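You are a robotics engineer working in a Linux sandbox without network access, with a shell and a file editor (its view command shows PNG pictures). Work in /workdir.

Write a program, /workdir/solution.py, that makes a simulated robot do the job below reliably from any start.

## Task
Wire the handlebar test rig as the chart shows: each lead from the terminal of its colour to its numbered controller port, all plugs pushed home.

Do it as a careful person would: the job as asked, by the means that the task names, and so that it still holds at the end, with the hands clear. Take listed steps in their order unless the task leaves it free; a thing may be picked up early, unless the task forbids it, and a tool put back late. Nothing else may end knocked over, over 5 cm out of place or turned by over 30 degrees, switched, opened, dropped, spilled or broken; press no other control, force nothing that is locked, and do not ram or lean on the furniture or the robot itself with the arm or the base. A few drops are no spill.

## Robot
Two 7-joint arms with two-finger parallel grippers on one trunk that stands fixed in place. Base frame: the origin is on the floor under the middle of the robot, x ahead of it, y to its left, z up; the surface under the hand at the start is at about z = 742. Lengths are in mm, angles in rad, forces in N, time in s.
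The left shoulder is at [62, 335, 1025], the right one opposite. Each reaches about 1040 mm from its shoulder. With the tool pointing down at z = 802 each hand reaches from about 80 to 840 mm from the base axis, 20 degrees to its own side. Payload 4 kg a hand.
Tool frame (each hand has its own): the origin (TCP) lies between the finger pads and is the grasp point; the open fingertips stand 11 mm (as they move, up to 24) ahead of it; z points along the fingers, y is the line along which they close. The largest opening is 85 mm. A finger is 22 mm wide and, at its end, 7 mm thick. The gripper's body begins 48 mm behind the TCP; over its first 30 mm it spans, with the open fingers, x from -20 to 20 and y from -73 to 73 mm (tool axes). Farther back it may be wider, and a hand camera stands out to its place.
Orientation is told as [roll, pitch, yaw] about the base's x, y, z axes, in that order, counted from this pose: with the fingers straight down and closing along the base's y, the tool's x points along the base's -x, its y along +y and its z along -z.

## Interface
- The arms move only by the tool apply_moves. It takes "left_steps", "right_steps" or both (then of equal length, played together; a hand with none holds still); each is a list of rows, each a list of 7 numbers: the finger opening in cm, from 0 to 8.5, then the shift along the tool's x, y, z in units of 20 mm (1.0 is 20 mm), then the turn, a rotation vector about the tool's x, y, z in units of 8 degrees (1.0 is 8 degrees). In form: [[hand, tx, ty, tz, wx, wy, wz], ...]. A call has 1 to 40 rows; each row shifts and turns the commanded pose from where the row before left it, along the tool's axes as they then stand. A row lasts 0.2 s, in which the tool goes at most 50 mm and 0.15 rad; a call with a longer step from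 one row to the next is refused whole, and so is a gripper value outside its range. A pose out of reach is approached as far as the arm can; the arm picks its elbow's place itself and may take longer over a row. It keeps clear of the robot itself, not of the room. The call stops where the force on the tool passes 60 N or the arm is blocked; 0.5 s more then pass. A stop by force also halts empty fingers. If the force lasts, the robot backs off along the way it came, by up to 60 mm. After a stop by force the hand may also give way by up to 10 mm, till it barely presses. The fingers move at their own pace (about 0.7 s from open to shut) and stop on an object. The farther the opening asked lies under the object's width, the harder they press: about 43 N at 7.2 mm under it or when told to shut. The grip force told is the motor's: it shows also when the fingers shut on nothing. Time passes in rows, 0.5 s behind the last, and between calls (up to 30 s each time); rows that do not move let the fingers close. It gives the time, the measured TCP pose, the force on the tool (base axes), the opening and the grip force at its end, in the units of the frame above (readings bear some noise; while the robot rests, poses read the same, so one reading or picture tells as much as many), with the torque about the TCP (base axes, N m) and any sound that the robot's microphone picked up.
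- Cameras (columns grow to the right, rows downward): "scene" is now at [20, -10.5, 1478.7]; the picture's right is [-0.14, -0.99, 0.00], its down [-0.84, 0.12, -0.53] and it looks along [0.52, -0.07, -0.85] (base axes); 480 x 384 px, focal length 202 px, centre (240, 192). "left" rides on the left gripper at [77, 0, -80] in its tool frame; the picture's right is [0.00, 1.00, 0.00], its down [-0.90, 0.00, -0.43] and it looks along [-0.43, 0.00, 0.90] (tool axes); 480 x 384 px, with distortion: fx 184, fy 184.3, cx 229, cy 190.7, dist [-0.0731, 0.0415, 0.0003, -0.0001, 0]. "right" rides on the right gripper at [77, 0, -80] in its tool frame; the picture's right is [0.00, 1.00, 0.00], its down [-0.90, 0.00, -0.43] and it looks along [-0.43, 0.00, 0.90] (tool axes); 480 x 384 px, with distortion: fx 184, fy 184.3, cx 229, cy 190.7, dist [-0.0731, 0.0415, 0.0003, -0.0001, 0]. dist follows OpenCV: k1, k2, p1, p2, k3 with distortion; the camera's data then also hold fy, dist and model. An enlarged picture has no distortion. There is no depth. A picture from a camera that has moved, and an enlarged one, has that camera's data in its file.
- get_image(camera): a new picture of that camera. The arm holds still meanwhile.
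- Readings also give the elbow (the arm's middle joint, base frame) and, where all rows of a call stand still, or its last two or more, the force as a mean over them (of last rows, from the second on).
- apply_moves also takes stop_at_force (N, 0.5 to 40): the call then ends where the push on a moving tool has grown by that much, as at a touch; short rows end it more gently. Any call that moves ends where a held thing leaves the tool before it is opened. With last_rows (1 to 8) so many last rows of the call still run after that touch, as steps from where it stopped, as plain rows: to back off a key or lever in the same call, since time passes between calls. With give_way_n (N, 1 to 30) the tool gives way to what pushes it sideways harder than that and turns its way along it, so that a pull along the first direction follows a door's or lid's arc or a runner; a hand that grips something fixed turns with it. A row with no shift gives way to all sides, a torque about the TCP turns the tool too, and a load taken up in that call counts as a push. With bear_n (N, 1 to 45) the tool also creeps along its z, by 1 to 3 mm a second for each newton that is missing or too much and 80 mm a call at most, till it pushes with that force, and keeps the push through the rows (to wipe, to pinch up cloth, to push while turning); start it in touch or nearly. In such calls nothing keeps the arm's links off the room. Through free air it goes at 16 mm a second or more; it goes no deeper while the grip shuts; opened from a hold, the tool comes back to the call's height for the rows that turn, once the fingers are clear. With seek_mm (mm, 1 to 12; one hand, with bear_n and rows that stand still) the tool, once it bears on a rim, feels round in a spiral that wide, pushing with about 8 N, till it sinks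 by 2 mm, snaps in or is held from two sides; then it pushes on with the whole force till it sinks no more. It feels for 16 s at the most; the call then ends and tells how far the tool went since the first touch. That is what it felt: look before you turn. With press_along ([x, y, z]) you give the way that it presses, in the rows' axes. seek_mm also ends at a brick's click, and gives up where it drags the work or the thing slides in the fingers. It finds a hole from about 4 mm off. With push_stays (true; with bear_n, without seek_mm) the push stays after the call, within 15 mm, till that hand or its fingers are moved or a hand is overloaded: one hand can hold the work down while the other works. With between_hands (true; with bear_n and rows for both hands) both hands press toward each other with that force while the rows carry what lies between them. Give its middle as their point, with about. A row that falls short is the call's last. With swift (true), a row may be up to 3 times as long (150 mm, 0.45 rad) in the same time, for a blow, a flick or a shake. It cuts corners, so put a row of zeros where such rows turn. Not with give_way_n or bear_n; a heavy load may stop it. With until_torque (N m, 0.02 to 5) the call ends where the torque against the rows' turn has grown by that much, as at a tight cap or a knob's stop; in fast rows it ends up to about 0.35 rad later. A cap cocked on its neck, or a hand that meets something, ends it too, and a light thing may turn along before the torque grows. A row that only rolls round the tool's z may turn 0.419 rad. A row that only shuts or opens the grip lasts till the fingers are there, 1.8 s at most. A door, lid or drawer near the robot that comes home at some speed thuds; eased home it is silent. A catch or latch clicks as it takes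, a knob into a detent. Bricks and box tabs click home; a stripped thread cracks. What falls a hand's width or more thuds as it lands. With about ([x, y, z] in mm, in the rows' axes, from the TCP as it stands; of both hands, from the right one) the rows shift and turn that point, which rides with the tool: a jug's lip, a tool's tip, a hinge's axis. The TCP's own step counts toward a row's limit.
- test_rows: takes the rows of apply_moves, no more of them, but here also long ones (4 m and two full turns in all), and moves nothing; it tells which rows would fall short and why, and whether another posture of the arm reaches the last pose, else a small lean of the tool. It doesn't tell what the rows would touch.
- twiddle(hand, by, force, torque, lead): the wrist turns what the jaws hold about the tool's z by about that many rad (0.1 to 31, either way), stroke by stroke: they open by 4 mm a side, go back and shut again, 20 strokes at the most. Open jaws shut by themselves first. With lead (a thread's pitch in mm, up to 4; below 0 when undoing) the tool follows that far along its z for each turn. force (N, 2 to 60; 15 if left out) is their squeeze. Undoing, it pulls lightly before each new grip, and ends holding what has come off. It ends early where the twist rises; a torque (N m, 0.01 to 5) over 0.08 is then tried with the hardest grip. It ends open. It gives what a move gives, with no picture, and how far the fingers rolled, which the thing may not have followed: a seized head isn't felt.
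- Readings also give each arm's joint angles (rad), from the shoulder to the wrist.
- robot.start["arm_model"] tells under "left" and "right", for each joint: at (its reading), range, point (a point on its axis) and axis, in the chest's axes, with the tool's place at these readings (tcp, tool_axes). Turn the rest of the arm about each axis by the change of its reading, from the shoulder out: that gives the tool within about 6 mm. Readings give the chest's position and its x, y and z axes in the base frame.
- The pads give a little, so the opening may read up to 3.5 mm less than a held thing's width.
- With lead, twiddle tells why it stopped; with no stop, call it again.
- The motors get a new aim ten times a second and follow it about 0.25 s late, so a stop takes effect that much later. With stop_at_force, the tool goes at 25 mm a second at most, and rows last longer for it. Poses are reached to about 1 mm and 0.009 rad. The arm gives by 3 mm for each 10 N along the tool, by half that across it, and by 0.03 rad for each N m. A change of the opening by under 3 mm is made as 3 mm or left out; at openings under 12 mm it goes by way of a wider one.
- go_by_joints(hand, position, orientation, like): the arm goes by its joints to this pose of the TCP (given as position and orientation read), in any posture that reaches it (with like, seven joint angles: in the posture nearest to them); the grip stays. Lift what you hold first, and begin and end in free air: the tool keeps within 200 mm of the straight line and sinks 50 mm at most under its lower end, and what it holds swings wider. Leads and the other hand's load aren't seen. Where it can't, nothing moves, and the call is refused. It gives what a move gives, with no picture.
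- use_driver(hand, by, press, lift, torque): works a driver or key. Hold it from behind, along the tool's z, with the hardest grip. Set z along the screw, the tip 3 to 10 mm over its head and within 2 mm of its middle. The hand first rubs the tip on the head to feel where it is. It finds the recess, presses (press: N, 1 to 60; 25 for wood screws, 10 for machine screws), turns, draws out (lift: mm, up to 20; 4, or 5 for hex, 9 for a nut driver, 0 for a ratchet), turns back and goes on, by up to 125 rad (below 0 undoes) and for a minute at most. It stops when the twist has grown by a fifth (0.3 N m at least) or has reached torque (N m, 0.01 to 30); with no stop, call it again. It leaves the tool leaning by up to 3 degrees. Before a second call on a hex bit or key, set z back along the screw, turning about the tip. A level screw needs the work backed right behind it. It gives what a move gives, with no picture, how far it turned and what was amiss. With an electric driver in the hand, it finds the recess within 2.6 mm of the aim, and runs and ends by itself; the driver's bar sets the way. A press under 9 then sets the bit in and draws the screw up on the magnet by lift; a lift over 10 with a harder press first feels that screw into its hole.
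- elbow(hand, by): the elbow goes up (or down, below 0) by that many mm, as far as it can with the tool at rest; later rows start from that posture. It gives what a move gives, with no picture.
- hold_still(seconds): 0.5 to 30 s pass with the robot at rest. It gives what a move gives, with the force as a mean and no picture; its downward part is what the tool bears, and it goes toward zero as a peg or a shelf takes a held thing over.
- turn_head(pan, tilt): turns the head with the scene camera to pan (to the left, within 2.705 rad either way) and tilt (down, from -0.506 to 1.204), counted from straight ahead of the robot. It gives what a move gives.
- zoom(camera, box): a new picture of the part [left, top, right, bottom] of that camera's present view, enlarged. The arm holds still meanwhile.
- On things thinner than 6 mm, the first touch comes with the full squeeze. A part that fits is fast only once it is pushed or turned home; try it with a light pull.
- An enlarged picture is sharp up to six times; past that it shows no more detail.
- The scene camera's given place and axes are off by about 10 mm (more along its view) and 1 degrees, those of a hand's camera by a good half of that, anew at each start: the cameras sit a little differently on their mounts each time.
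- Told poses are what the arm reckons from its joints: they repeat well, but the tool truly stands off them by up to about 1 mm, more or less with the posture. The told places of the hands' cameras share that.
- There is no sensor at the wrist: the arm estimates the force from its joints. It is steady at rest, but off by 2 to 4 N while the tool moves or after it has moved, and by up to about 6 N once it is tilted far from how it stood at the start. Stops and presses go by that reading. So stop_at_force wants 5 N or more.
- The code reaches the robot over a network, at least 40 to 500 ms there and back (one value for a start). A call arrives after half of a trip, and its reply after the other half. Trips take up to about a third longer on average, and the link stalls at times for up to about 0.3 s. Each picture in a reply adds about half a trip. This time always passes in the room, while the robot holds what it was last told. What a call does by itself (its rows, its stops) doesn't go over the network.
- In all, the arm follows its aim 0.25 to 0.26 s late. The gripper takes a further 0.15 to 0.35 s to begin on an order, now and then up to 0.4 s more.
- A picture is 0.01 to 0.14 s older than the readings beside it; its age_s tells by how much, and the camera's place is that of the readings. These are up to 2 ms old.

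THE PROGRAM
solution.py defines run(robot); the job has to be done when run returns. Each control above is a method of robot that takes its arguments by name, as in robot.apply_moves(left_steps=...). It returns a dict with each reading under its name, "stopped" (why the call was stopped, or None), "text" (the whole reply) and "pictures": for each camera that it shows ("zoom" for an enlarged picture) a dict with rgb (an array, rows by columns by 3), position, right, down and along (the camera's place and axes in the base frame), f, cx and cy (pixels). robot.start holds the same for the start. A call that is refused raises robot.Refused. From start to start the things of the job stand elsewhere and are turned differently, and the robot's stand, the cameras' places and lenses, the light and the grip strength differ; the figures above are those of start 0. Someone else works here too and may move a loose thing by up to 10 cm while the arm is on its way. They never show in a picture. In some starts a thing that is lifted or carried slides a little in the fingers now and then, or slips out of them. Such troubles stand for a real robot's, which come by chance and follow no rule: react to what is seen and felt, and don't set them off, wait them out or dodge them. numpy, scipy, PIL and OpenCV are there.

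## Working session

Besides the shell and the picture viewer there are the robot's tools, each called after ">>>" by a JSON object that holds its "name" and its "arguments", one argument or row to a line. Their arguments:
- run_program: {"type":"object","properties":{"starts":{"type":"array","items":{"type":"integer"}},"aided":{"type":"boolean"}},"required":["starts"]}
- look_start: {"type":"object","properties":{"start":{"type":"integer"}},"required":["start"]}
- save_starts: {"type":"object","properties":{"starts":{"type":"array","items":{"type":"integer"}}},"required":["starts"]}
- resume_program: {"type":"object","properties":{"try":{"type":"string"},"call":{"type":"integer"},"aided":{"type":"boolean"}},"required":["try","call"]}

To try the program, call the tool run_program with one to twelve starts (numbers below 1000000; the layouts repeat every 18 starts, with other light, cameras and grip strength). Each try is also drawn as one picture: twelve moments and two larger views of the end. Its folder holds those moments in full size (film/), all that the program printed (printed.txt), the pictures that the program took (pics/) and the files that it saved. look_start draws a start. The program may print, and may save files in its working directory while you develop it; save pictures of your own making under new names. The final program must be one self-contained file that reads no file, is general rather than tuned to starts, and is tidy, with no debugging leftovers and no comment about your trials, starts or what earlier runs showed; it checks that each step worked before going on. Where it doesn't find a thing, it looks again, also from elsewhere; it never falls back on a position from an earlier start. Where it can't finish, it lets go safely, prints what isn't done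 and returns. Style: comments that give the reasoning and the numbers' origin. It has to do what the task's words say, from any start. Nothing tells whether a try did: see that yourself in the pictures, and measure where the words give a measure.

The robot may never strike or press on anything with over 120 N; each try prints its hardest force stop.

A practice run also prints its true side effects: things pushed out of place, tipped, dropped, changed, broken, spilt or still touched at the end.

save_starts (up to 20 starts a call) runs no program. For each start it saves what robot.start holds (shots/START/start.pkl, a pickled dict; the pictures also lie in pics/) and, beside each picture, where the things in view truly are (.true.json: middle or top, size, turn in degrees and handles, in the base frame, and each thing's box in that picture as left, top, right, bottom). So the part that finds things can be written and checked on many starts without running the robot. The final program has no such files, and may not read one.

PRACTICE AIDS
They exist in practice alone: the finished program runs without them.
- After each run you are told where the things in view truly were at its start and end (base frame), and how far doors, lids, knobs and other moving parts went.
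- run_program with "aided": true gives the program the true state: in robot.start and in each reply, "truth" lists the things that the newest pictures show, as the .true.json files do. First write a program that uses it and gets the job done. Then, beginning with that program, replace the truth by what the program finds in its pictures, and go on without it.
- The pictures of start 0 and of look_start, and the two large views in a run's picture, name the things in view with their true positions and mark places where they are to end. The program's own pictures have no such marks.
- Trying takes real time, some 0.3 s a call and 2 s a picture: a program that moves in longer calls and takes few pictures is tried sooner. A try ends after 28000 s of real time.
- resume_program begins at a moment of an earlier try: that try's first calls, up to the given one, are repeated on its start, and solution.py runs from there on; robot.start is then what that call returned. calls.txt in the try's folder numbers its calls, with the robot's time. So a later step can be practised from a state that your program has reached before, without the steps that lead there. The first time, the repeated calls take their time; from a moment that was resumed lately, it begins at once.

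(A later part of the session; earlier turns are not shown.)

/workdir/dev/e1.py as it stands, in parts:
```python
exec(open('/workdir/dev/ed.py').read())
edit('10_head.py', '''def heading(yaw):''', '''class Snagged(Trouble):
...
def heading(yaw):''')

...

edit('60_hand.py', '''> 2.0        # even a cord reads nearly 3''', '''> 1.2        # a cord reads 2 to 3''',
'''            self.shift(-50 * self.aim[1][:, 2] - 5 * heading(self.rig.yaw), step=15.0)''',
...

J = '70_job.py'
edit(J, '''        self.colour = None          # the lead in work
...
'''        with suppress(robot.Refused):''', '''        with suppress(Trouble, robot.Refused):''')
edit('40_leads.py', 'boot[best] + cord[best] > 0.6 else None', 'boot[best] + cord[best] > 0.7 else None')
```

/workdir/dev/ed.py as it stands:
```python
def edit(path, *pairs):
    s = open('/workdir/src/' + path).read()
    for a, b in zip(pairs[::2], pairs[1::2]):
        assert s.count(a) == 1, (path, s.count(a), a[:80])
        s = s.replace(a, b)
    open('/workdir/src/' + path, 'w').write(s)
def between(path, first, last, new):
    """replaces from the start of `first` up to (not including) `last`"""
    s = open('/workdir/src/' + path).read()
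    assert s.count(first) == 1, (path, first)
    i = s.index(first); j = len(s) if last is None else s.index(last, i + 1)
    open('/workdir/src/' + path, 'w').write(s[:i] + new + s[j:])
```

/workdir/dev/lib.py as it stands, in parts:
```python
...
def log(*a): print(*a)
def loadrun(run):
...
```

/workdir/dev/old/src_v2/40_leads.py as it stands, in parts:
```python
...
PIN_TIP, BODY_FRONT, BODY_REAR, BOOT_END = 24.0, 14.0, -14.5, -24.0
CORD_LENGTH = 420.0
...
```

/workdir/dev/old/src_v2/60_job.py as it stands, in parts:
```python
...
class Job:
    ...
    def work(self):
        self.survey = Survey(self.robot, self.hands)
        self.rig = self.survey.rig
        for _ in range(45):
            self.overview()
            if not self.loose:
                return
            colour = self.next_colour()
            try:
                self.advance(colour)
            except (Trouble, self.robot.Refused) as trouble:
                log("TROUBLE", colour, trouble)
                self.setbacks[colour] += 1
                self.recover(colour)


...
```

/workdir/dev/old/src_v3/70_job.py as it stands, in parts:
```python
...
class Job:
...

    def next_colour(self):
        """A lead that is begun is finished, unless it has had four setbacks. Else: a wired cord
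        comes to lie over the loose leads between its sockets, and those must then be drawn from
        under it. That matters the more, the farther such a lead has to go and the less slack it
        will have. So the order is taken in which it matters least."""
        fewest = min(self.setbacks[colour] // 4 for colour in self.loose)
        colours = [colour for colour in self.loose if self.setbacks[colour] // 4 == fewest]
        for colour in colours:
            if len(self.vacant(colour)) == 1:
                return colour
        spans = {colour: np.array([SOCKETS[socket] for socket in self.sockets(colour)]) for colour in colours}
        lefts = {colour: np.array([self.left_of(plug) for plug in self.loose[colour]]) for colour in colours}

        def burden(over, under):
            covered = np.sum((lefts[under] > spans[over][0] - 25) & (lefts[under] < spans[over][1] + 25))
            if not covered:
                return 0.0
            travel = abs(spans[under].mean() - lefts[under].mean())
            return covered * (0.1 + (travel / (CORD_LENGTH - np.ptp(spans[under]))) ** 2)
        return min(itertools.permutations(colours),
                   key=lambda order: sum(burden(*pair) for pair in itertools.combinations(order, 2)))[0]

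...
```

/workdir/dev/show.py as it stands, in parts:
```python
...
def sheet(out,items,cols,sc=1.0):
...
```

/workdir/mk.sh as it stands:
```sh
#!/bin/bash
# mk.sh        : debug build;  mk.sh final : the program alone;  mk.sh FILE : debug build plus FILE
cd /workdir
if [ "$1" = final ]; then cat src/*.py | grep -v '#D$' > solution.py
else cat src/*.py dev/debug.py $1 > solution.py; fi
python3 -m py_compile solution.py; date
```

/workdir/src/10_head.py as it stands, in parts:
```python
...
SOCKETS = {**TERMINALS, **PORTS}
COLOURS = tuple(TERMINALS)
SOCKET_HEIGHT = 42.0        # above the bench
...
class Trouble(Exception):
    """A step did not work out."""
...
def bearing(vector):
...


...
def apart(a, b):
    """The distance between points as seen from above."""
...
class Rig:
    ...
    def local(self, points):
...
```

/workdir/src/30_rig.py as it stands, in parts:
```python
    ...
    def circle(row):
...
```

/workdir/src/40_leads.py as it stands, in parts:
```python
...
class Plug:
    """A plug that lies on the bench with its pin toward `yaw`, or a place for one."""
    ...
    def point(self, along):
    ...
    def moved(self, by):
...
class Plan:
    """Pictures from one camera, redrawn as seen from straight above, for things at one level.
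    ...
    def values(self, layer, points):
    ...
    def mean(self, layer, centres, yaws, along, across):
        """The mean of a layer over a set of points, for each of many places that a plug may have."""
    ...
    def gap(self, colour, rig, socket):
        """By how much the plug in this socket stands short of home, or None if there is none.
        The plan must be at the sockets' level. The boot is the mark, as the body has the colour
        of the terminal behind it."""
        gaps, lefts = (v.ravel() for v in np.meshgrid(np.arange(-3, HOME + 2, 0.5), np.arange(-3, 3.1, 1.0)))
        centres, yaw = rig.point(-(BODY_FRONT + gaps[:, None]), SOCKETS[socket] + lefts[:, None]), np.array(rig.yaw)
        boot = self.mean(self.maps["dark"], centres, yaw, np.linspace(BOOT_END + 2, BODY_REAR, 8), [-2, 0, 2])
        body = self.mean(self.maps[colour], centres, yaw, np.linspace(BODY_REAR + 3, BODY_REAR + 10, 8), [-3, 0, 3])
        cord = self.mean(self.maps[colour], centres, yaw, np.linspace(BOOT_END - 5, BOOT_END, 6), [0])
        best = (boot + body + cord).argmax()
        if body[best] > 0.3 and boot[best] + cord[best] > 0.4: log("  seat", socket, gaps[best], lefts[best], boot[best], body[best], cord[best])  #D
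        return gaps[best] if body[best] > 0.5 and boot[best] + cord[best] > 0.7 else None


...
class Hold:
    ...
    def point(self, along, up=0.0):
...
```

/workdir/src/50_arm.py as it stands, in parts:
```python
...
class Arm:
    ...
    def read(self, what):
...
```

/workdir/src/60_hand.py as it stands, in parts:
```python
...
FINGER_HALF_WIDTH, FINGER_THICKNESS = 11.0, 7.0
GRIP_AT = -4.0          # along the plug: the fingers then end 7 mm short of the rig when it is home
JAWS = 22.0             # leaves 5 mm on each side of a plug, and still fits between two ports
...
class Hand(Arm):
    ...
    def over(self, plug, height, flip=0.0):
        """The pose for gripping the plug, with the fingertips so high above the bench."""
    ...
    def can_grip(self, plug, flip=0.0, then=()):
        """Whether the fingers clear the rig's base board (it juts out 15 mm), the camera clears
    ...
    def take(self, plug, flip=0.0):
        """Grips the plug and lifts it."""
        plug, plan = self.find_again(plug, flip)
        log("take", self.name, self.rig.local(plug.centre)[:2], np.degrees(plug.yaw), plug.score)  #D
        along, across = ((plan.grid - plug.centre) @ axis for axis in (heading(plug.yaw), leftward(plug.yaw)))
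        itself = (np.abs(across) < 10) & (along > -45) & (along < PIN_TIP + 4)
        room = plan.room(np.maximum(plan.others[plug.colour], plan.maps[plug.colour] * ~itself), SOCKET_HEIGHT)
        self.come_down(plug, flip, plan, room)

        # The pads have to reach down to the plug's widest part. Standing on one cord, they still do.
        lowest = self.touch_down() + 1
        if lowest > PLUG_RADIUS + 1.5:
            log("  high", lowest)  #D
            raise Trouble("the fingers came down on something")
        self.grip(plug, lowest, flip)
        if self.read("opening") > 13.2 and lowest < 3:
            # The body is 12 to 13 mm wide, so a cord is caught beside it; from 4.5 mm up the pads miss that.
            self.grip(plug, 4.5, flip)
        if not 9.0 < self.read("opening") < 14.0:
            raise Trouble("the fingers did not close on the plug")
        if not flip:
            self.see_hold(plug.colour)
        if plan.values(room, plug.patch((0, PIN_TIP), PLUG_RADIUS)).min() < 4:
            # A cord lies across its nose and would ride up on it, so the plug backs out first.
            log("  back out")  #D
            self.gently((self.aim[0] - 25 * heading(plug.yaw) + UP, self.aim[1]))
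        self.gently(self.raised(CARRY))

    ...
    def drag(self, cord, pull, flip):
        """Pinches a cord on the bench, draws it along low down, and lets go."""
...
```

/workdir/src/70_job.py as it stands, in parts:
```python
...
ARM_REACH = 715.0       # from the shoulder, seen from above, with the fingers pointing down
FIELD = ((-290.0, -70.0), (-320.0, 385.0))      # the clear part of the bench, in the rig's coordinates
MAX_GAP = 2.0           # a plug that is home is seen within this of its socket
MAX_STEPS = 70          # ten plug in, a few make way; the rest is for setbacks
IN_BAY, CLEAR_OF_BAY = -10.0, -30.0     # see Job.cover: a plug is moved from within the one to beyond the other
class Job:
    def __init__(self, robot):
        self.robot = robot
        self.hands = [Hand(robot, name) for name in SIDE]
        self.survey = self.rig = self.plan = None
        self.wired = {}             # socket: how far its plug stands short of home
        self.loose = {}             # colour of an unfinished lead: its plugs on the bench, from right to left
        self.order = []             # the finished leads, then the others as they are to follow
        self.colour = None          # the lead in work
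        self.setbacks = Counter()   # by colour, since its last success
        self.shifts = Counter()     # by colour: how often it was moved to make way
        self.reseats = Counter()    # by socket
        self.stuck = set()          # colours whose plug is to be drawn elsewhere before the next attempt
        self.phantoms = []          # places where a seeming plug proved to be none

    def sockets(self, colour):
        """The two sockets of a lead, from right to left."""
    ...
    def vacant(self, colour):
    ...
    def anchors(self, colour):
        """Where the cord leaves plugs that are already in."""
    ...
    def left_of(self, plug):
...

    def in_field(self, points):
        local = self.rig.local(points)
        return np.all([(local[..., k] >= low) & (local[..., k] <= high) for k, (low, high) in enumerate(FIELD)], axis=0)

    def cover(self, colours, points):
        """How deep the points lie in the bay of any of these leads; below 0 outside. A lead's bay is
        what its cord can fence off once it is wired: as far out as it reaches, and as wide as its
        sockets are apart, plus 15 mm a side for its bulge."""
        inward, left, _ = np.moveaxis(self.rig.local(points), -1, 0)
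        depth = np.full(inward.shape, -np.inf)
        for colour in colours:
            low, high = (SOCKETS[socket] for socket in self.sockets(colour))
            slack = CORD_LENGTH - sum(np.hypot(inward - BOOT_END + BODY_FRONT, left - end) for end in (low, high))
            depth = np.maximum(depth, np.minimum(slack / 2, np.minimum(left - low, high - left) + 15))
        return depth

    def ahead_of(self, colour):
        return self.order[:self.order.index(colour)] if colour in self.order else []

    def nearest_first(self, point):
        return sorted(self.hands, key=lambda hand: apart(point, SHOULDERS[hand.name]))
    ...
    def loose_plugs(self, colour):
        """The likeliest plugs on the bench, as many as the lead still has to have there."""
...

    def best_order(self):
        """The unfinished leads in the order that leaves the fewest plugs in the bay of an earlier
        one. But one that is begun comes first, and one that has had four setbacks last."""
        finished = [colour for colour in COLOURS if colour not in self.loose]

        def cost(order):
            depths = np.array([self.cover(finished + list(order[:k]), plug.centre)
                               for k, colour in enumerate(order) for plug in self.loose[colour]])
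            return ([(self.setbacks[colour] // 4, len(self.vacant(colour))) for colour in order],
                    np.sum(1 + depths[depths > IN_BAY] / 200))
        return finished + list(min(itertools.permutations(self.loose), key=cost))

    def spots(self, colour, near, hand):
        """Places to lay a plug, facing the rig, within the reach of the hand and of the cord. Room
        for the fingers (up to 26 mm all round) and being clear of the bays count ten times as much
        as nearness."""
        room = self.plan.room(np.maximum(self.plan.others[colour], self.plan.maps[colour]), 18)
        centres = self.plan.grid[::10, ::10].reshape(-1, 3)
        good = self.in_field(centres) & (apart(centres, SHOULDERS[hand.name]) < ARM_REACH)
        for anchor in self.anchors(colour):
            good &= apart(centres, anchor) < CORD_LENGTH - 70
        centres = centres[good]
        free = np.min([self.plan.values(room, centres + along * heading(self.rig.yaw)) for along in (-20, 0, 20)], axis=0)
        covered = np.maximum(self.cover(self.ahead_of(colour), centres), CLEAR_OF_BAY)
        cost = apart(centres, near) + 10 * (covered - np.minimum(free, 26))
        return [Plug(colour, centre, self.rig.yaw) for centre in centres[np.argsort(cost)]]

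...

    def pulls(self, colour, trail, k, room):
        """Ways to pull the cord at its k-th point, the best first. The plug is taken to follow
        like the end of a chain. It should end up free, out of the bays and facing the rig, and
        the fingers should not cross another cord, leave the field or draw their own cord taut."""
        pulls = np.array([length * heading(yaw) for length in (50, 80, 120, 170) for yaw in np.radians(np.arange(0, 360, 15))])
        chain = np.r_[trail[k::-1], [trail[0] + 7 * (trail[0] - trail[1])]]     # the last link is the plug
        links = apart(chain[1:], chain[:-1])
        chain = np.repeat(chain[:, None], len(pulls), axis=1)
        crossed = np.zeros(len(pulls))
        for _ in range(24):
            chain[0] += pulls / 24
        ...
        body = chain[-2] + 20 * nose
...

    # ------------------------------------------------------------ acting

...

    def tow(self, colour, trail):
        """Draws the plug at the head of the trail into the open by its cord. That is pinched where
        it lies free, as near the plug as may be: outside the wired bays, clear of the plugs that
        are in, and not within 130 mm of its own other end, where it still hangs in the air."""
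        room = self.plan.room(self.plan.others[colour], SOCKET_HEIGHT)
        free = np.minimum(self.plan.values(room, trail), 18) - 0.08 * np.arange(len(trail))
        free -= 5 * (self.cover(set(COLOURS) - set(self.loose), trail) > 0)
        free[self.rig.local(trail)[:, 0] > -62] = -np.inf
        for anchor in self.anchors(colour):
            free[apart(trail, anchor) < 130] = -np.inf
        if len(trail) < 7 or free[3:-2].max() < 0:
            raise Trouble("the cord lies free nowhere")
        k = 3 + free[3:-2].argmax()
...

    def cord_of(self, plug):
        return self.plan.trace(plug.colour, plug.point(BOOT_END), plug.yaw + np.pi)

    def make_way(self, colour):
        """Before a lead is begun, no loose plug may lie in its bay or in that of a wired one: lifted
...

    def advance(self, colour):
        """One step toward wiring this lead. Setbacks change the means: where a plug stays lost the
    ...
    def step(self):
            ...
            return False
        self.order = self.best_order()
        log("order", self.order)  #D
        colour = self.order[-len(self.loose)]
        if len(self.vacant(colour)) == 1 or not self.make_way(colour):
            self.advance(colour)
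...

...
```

View /workdir/v/a.png

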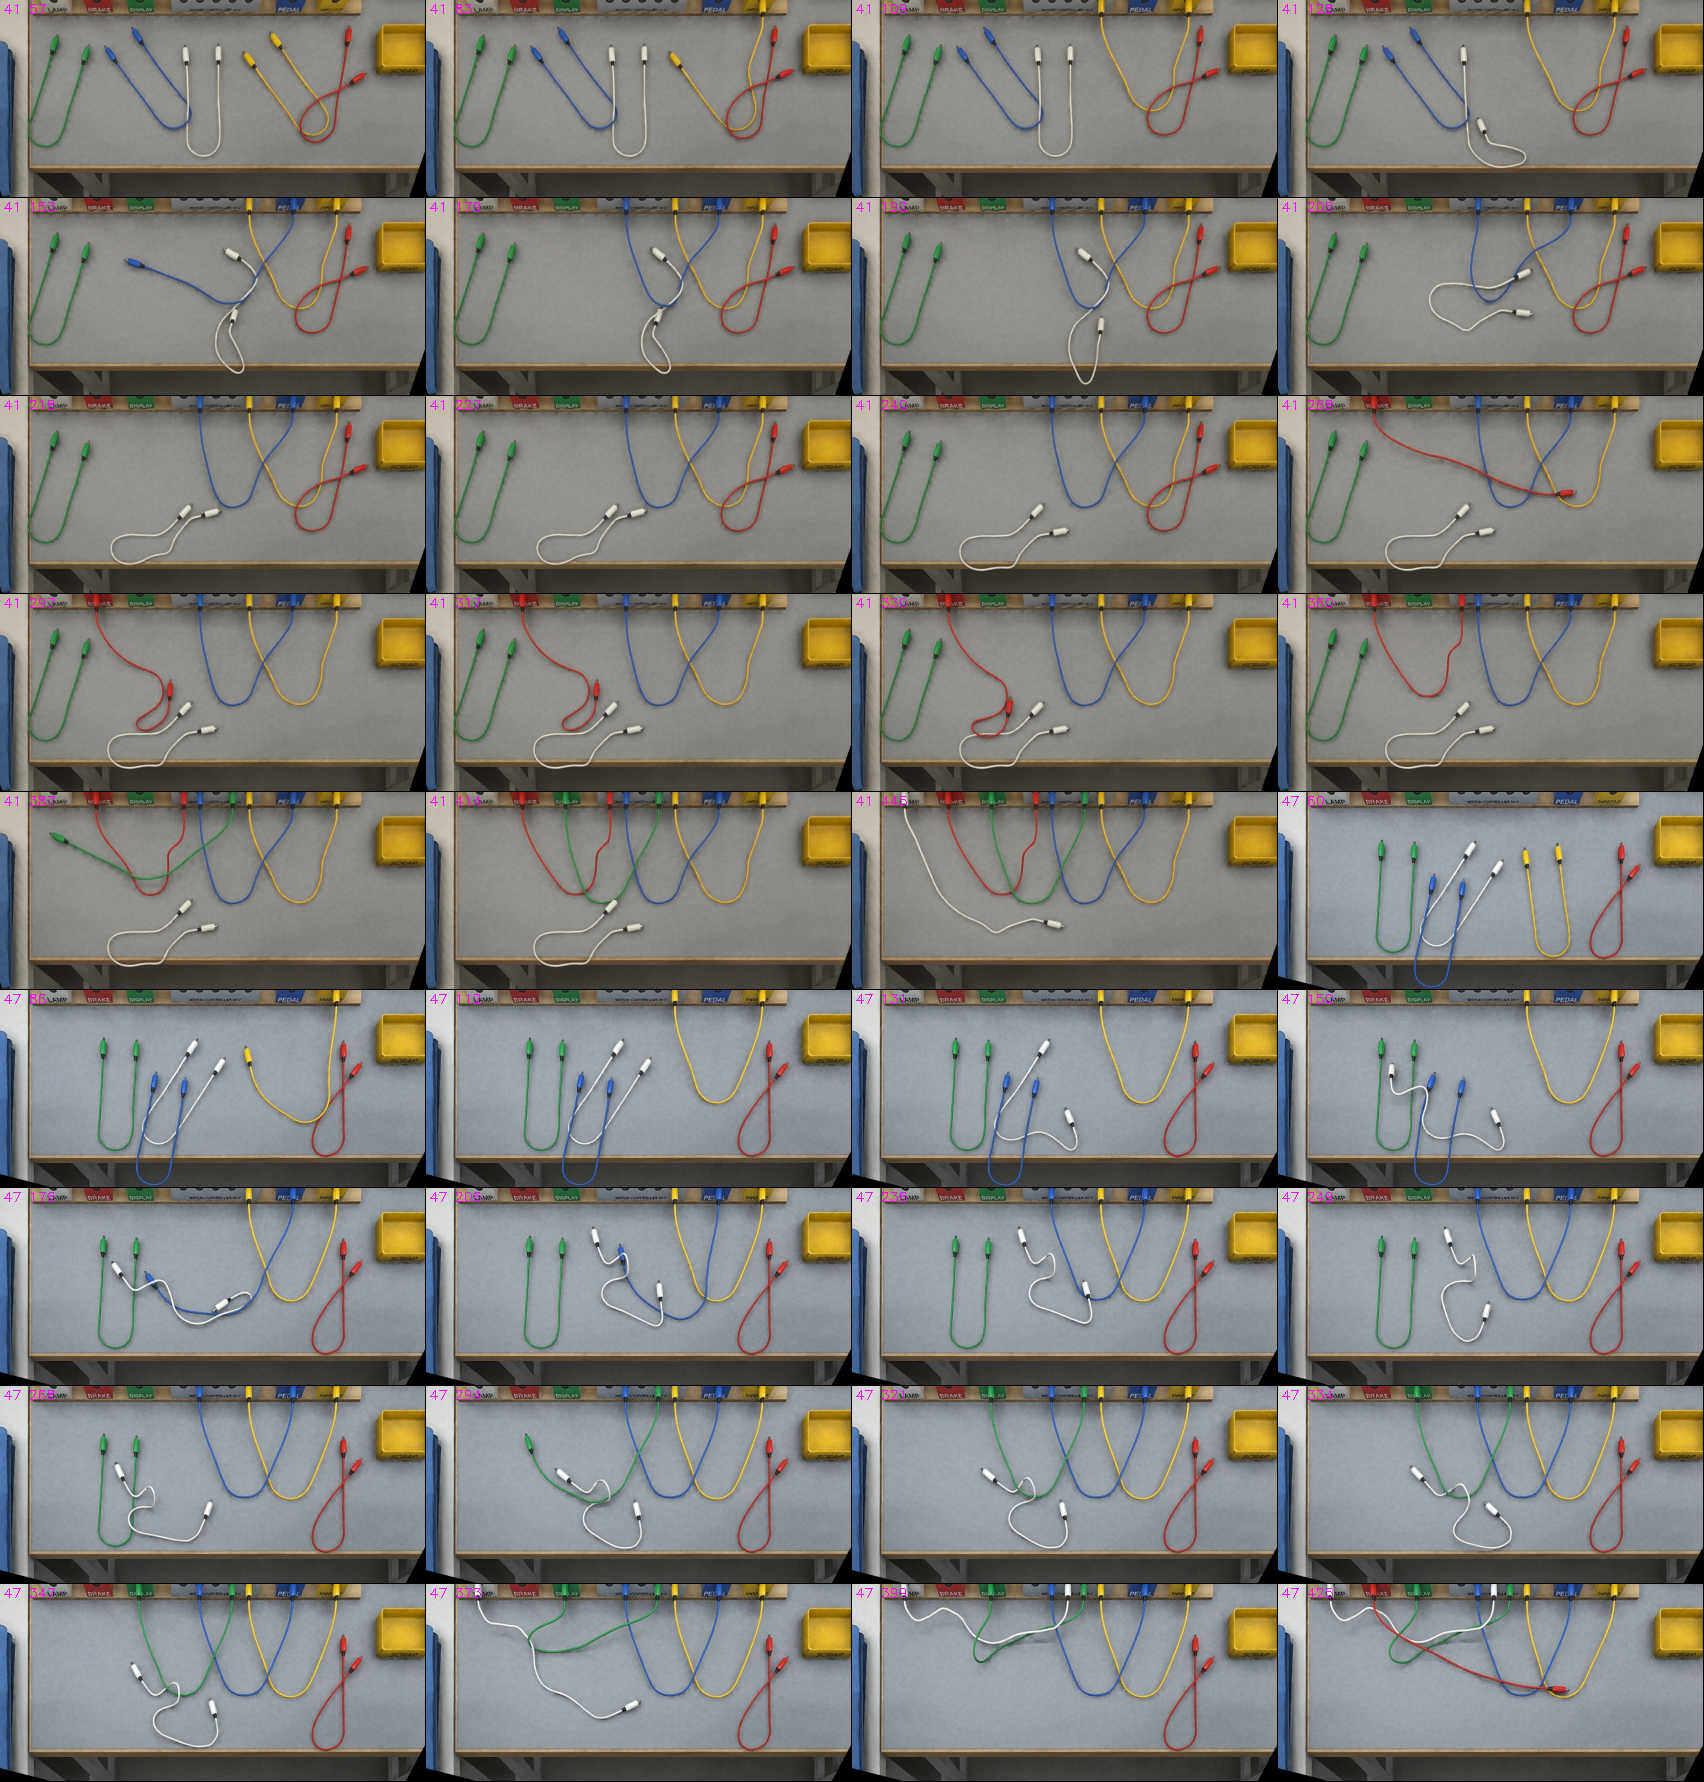

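```bash
cd /workdir && cat dev/raw.py | head -12; sed -n '/^\[297\] ===/,/^\[311\]/p' runs/019_start41/log.txt | cut -c1-200; grep -B5 'sits badly' runs/019_*/log.txt | grep -E 'hold|grip|take' | cut -c6-140; grep -E 'INSPECT|push|seek' runs/019_start36/log.txt | sed -n '/INSPECT/,$p' | head -12 | cut -c1-100; python3 - <<'EOF'
exec(open('dev/lib.py').read())
items=[]
for s,rs in ((41,[(271,285),(300,311)]),(118,[(195,209)]),(36,[(280,295),(362,363)])):
    D=loadrun('runs/019_start%d'%s)
    for r in D['rec']:
        if r['cam']!='scene' and any(lo<=r['n']<=hi for lo,hi in rs): items.append(('%d %d'%(s,r['n']),r['view'].rgb))
sheet('v/a.png',items,5,0.7)
EOF
```

```text
# raw pictures of a run between two call numbers: raw.py RUN lo hi [RUN lo hi ...]
exec(open('dev/lib.py').read())
A=sys.argv[1:]; items=[]
for run,lo,hi in zip(A[::3],A[1::3],A[2::3]):
    D=loadrun(run); rig=D['rig']['scene']; R=[r for r in D['rec'] if int(lo)<=r['n']<=int(hi)]
    for r in R:
        items.append(('%s %d %s'%(run.split('start')[1],r['n'],r['who'][2]),r['pic']['rgb']))
sheet('v/a.png',items,4,0.85 if len(items)>8 else 1.0)
[297] === connect red 1 left 0.00
[299] take left [-179.92   97.88] -4.18 1.00
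[299]   brush [-0.22 -2.99] -0.25
[308]   grip 4.55 10.5
[309]   hold [1.3 0.  1.1] 1.05 miss 1.67 foreign 0.00 own 1.00
[310] STOP stopped in row 1 (left hand): the force on the tool passed its limit at 60 N (the readings are from after the stop); the commanded pose is now the measured one
[310]   stopped stopped in row 1 (left hand): the force on the tool passed its limit at 60 N (the readings are from after the stop); the commanded pose is now the measured one [-182.87   96.73   -5.55
[311] TROUBLE red the hand was stopped on its way
019_start118/log.txt-[194] take right [-123.46 -161.1 ] -86.81 1.00
019_start118/log.txt-[203]   grip 0.95 12.8
019_start118/log.txt-[204]   hold [ 2.54  0.   -0.44] 9.79 miss 0.25 foreign 0.00 own 1.00
019_start118/log.txt-[209]   hold [ 5.03  0.   -3.09] 11.57 miss 0.49 foreign 0.00 own 1.00
019_start36/log.txt-[288]   grip 7.47 12.0
019_start36/log.txt-[289]   hold [ 4.03  0.   -0.31] 7.91 miss 4.07 foreign 0.00 own 1.00
019_start36/log.txt-[295]   hold [ 0.25  0.   -2.58] -12.65 miss 0.12 foreign 0.00 own 1.00
019_start41/log.txt-[270] take right [-183.08 -160.63] -83.82 1.00
019_start41/log.txt-[279]   grip 5.04 12.1
019_start41/log.txt-[280]   hold [ 2.66  0.   -4.76] -30.26 miss 1.69 foreign 0.00 own 0.76
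019_start41/log.txt-[285]   hold [ 8.08  0.   -2.45] 9.38 miss 0.24 foreign 0.00 own 1.00
[363] INSPECT 4 4.00
[368]   push 11.96 8.95 5.90 None
[369]   push 16.96 9.05 16.41 None
[370]   push 21.96 9.19 25.41 None
[371]   push 26.96 10.36 31.71 None
[372]   push 31.96 11.78 34.71 None
[382] INSPECT 4 3.00
[387]   push 12.29 9.31 5.50 None
[388]   push 17.29 9.42 15.41 None
[389]   push 22.29 9.45 22.91 None
[390]   push 27.29 10.77 31.92 None
[391]   push 32.29 11.65 35.81 None
```

View /workdir/v/a.png

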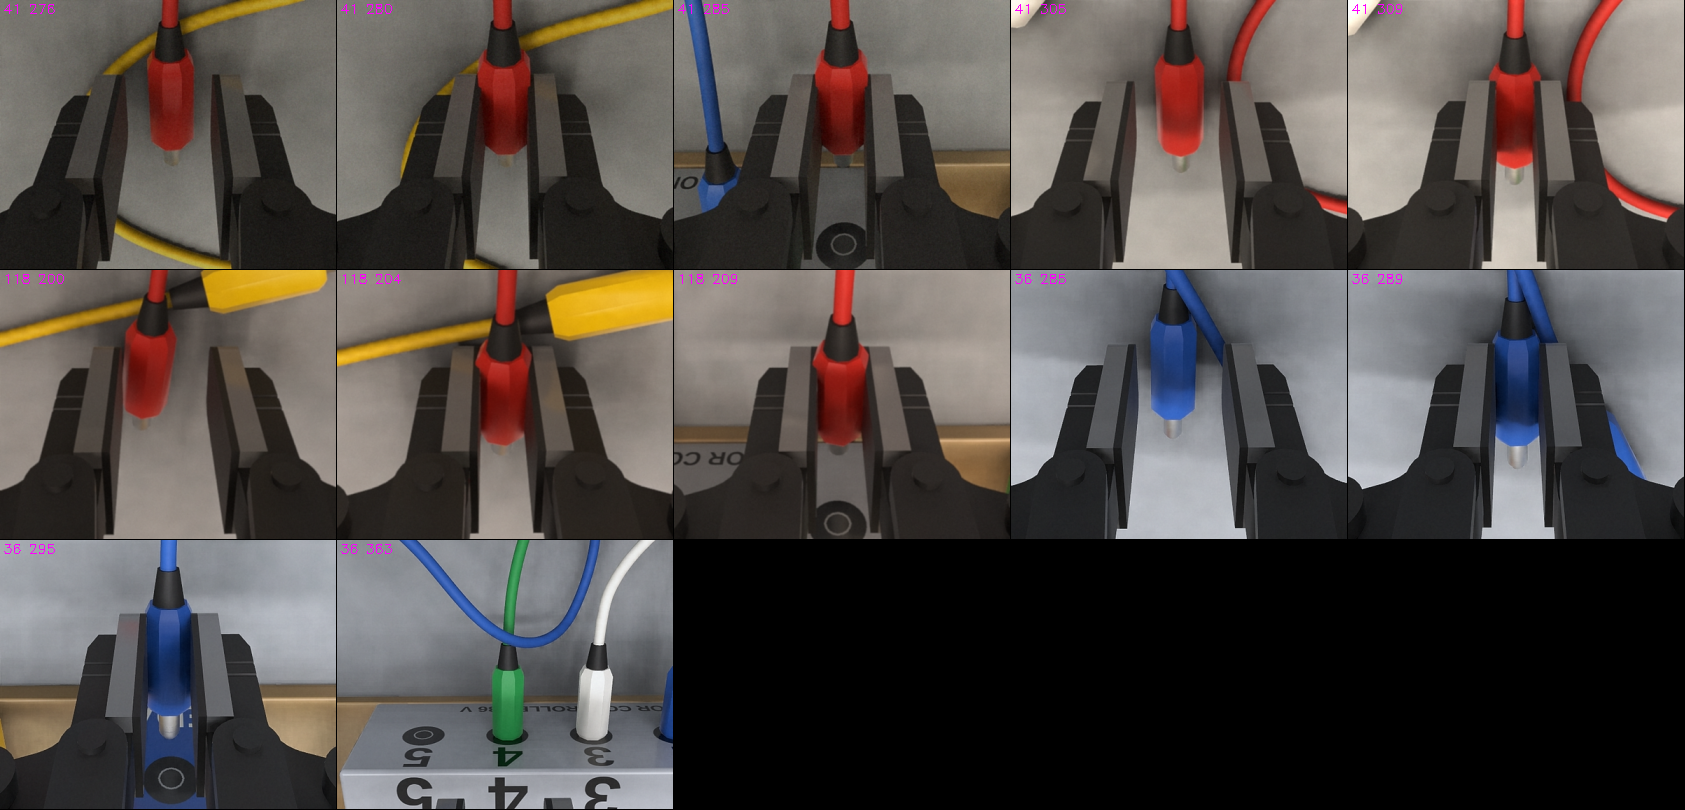

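```bash
cd /workdir && cat runs/01[59]_*/log.txt | grep '  grip' | awk '{printf "%.1f\n",$4}' | sort -n | uniq -c | awk '{printf "%s:%s ",$2,$1}'; echo; cat > dev/e2.py <<'EOF'
exec(open('/workdir/dev/ed.py').read())
J = '70_job.py'
edit(J, '''FIELD = ((-290.0, -70.0), (-320.0, 385.0))      # the clear part of the bench, in the rig's coordinates
''', '''FRONT_EDGE = -350.0     # of the bench, in the rig's coordinates
''',
'''        self.order = []             # the finished leads, then the others as they are to follow
''', '''        self.fenced = set()         # the finished leads and the next one
''',
'''        self.phantoms = []          # places where a seeming plug proved to be none
''', '''        self.phantoms = []          # places where a seeming plug proved to be none
        self.pinched = []           # places where a cord was pinched, so as not to repeat what didn't help
''',
'''    def ahead_of(self, colour):
        return self.order[:self.order.index(colour)] if colour in self.order else []

''', '',
'''self.cover(self.ahead_of(colour), centres)''', '''self.cover(self.fenced - {colour}, centres)''')
between(J, '    def in_field(self', '    def cover(', '''    def in_field(self, points, overhang=-70.0):
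        """Whether points lie on the clear part of the bench: off the rig, the scrap tray on the
        right and the left edge, and not farther out than `overhang` past the front edge."""
        inward, left, _ = np.moveaxis(self.rig.local(points), -1, 0)
        return (inward > FRONT_EDGE - overhang) & (inward < -70) & (left < 385) & (left > np.where(inward > -190, -320, -440))

''')
between(J, '    def best_order(self):', '    def spots(', '''    def next_colour(self):
        """A lead that is carried along sweeps the loose ones that it passes, so those nearest to
        their sockets go first. But a lead that is begun is finished, unless it has had four setbacks."""
        places = {colour: np.mean([self.left_of(plug) for plug in plugs]) for colour, plugs in self.loose.items() if plugs}

        def sweep(colour):
            if colour not in places:
                return 0.0
            start, goal = places[colour], np.mean([SOCKETS[socket] for socket in self.sockets(colour)])
            passed = [place for place in places.values() if (place - start) * (goal - place) > 0]
            return sum(abs(goal - place) for place in passed) + 0.2 * abs(goal - start)
        return min(self.loose, key=lambda colour: (self.setbacks[colour] // 4, len(self.vacant(colour)), sweep(colour)))

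''')
between(J, '    def pulls(self', '''    # ------------------------------------------------------------ acting''', '''    def pinch_cost(self, colour, trail, k, room):
        """How bad the k-th point of a cord is for pinching it. The fingers want 18 mm of room,
        also from the rest of that cord; outside the wired bays they can move more freely; plugs
        that are in stand out to 62 mm with the fingers' width; and within 130 mm of its own
        socket a cord still hangs in the air."""
        rest = np.delete(trail, slice(max(k - 8, 0), k + 9), axis=0)
        cost = -2 * min(self.plan.values(room, trail[k:k + 1])[0], np.min(apart(rest, trail[k]) - 2, initial=18))
        cost += 10 * (self.cover(set(COLOURS) - set(self.loose), trail[k]) > 0) + 30 * (self.rig.local(trail[k])[0] > -62)
        cost += sum(0.3 * max(130 - apart(trail[k], anchor), 0) for anchor in self.anchors(colour))
        return cost + sum(10 * (apart(trail[k], point) < 15) for point in self.pinched)

    def pull_costs(self, colour, trail, k, pulls, room):
        """How bad each pull at the k-th point of a cord is. The plug is taken to follow like the
        end of a chain with links of 15 mm. All weights are in mm of room round that plug."""
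        chain = np.r_[trail[k::-3], [trail[0] + 4 * (trail[0] - trail[1])]]     # the last point is the plug's body
        links, start = apart(chain[1:], chain[:-1]), chain[-1]
        chain = np.repeat(chain[:, None], len(pulls), axis=1)
        crossed = np.zeros(len(pulls))
        for _ in range(24):
            chain[0] += pulls / 24
            crossed = np.maximum(crossed, 16 - self.plan.values(room, chain[0]) * self.in_field(chain[0], 0)
                                 - 16 * ~self.in_field(chain[0], 0))
            for j, link in enumerate(links):
                toward = chain[j + 1] - chain[j]
                chain[j + 1] = chain[j] + link * toward / (np.linalg.norm(toward, axis=1, keepdims=True) + 1e-9)
        fingers, body, nose = chain[0], chain[-1], (chain[-1] - chain[-2]) / links[-1]

        # The plug should have moved, and lie free, out of the bays and facing the rig.
        cost = -0.2 * np.minimum(apart(body, start), 50) - np.minimum(self.plan.values(room, body), 28)
        cost += np.maximum(self.cover(self.fenced - {colour}, body), CLEAR_OF_BAY) - 6 * nose @ heading(self.rig.yaw)
        # The fingers should go no longer a way than needed, and cross no other cord. Pushed together,
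        # a cord kinks and twists; but what hangs over the bench's edge just hangs lower.
        lying = trail[self.rig.local(trail)[:, 0] > FRONT_EDGE]
        squeeze = (apart(lying, trail[k]) - apart(lying, fingers[:, None])).max(1)
        cost += 0.03 * np.linalg.norm(pulls, axis=1) + crossed + 0.3 * np.maximum(squeeze, 0)

        # Both plugs have to stay on the bench, even if the other came all the way; nor may the cord get taut.
        barred = ~self.in_field(fingers, 100) | ~self.in_field(body)
        for plug in self.loose[colour]:
            barred |= self.rig.local(plug.centre + pulls)[:, 0] < FRONT_EDGE + 10
        for anchor in self.anchors(colour):
            barred |= apart(fingers, anchor) > CORD_LENGTH - 5 * k - 30
        return cost + 100 * barred

    def tows(self, colour, trail):
        """Ways to draw the plug at the head of the trail into the open, the best first:
        (the piece of cord to pinch, the pull)."""
        room = self.plan.room(self.plan.others[colour], SOCKET_HEIGHT)
        pulls = np.array([length * heading(yaw) for length in (50, 80, 110, 140) for yaw in np.radians(np.arange(0, 360, 15))])
        ways = []
        for k in range(3, len(trail) - 2, 3):
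            if FRONT_EDGE + 25 < self.rig.local(trail[k])[0] < -45:
                yaw = bearing(trail[k - 2] - trail[k + 2])
                cord = Plug(colour, trail[k] - GRIP_AT * heading(yaw), yaw)
                costs = self.pinch_cost(colour, trail, k, room) + self.pull_costs(colour, trail, k, pulls, room)
                ways += [(costs[j], cord, pulls[j]) for j in np.argsort(costs)[:2]]
        return [way[1:] for way in sorted(ways, key=lambda way: way[0])]

''')
between(J, '    def tow(self', '    def cord_of', '''    def tow(self, colour, trail):
        """Draws the plug at the head of the trail into the open by its cord."""
        for cord, pull in self.tows(colour, trail)[:10]:
            for hand, flip in itertools.product(self.nearest_first(cord.centre), (0.0, np.pi)):
                if hand.can_grip(cord, flip, [hand.over(cord.moved(pull), 1, flip)]):
                    log("=== tow", colour, hand.name, flip, self.rig.local(cord.centre), pull)  #D
                    self.pinched.append(cord.centre)
                    hand.drag(cord, pull, flip)
                    return
        raise Trouble("no hand gets at the cord")

''')
between(J, '    def make_way(self', '    def advance(', '''    def make_way(self):
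        """Before a lead is begun, no loose plug should lie in its bay or in that of a wired one: lifted
        from there, it would wind its cord round the other. Moves one, and tells whether it did."""
        for colour, plugs in self.loose.items():
            if len(self.vacant(colour)) == 2 and self.shifts[colour] < 5:
                for plug in plugs:
                    if self.cover(self.fenced - {colour}, plug.centre) > IN_BAY:
                        self.colour = colour
                        self.shifts[colour] += 1
                        self.tow(colour, self.cord_of(plug))
                        return True
        return False

''')
edit(J, '''        self.order = self.best_order()
        log("order", self.order)  #D
        colour = self.order[-len(self.loose)]
        if len(self.vacant(colour)) == 1 or not self.make_way(colour):''', '''        colour = self.next_colour()
        self.fenced = set(COLOURS) - set(self.loose) | {colour}
        if len(self.vacant(colour)) == 1 or not self.make_way():''')
edit('40_leads.py', '''        boot = self.mean(self.maps["dark"], centres, yaw, np.linspace(BOOT_END + 2, BODY_REAR, 8), [-2, 0, 2])
        body = self.mean(self.maps[colour], centres, yaw, np.linspace(BODY_REAR + 3, BODY_REAR + 10, 8), [-3, 0, 3])
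        cord = self.mean(self.maps[colour], centres, yaw, np.linspace(BOOT_END - 5, BOOT_END, 6), [0])
        best = (boot + body + cord).argmax()
''', '''        parts = (("dark", np.linspace(BOOT_END + 2, BODY_REAR, 8), [-2, 0, 2]),
                 (colour, np.linspace(BODY_REAR + 3, BODY_REAR + 10, 8), [-3, 0, 3]),
                 (colour, np.linspace(BOOT_END - 5, BOOT_END, 6), [0]))
        boot, body, cord = (self.mean(self.maps[name], centres, yaw, *patch) for name, *patch in parts)
        hidden = sum(self.mean(self.others[colour], centres, yaw, *patch) for _, *patch in parts)
        best = (boot + body + cord + 0.8 * hidden).argmax()       # another cord on top must not shift the fit
''')
edit('60_hand.py', 'GRIP_AT = -4.0          # along the plug: the fingers then end 7 mm', 'GRIP_AT = -5.0          # along the plug: the fingers then end 8 mm',
 'if not 9.0 < self.read("opening") < 14.0:', 'if not 11.0 < self.read("opening") < 14.0:')
EOF
python3 dev/e2.py && ./mk.sh && cat > dev/t18.py <<'EOF'
# planned tows on recorded overviews: t18.py RUN[:n] ...
exec(open('dev/lib.py').read())
class R:
    Refused=Exception
items=[]
for a in sys.argv[1:]:
    run,n,wired=(a+'::').split(':')[:3]
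    D=loadrun(run)
    if 'scene' not in D['rig']: continue
    rig=D['rig']['scene']; ov=[r for r in D['rec'] if 'overview' in r['who'] and r['n']>=int(n or 0)-1][:2]
    R.start=ov[0]['state']; j=Job(R); j.rig=rig
    class S: chart=D['cal']['chart'][0]
    j.survey=S
    j.wired={(int(s) if s.isdigit() else s):0 for s in wired.split(',') if s}
    j.plan=Plan([r['view'] for r in ov], rig.point(0,0,-36), rig.yaw, (-400,0),(-480,500),1.0)
    j.loose={c:j.loose_plugs(c) for c in COLOURS if j.vacant(c)}
    im=np.pad(j.plan.image,((60,0),(0,0),(0,0))).astype(np.uint8).copy()
    def px(p): l=rig.local(p); return int(l[1]+480),int(l[0]+460)
    order=''
    t=time.time()
    while j.loose:
        c=j.next_colour(); order+=c[0]; j.fenced=set(COLOURS)-set(j.loose)|{c}
        for o,ps in j.loose.items():
            for p in ps:
                if (j.cover(j.fenced-{o},p.centre)>IN_BAY or n) and not hasattr(p,'seen') :
                    p.seen=1; cord,pull=j.tows(o,j.cord_of(p))[0]
                    cv2.arrowedLine(im,px(cord.centre),px(cord.centre+pull),(255,0,255),3,tipLength=0.15); cv2.circle(im,px(p.centre),16,(255,0,255),2)
        del j.loose[c]
    items.append((run[-6:]+' '+order,im[::-1,::-1].copy()))
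sheet('v/a.png',items,3,0.58)
EOF
python3 dev/t18.py runs/019_* runs/015_start{39,42,45,49} runs/012_*
```

```text
0.0:1 10.5:1 11.5:1 11.9:34 12.0:132 12.1:39 12.2:10 12.4:7 12.5:1 12.7:3 12.8:6 12.9:4 13.1:1 
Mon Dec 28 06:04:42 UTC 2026
```

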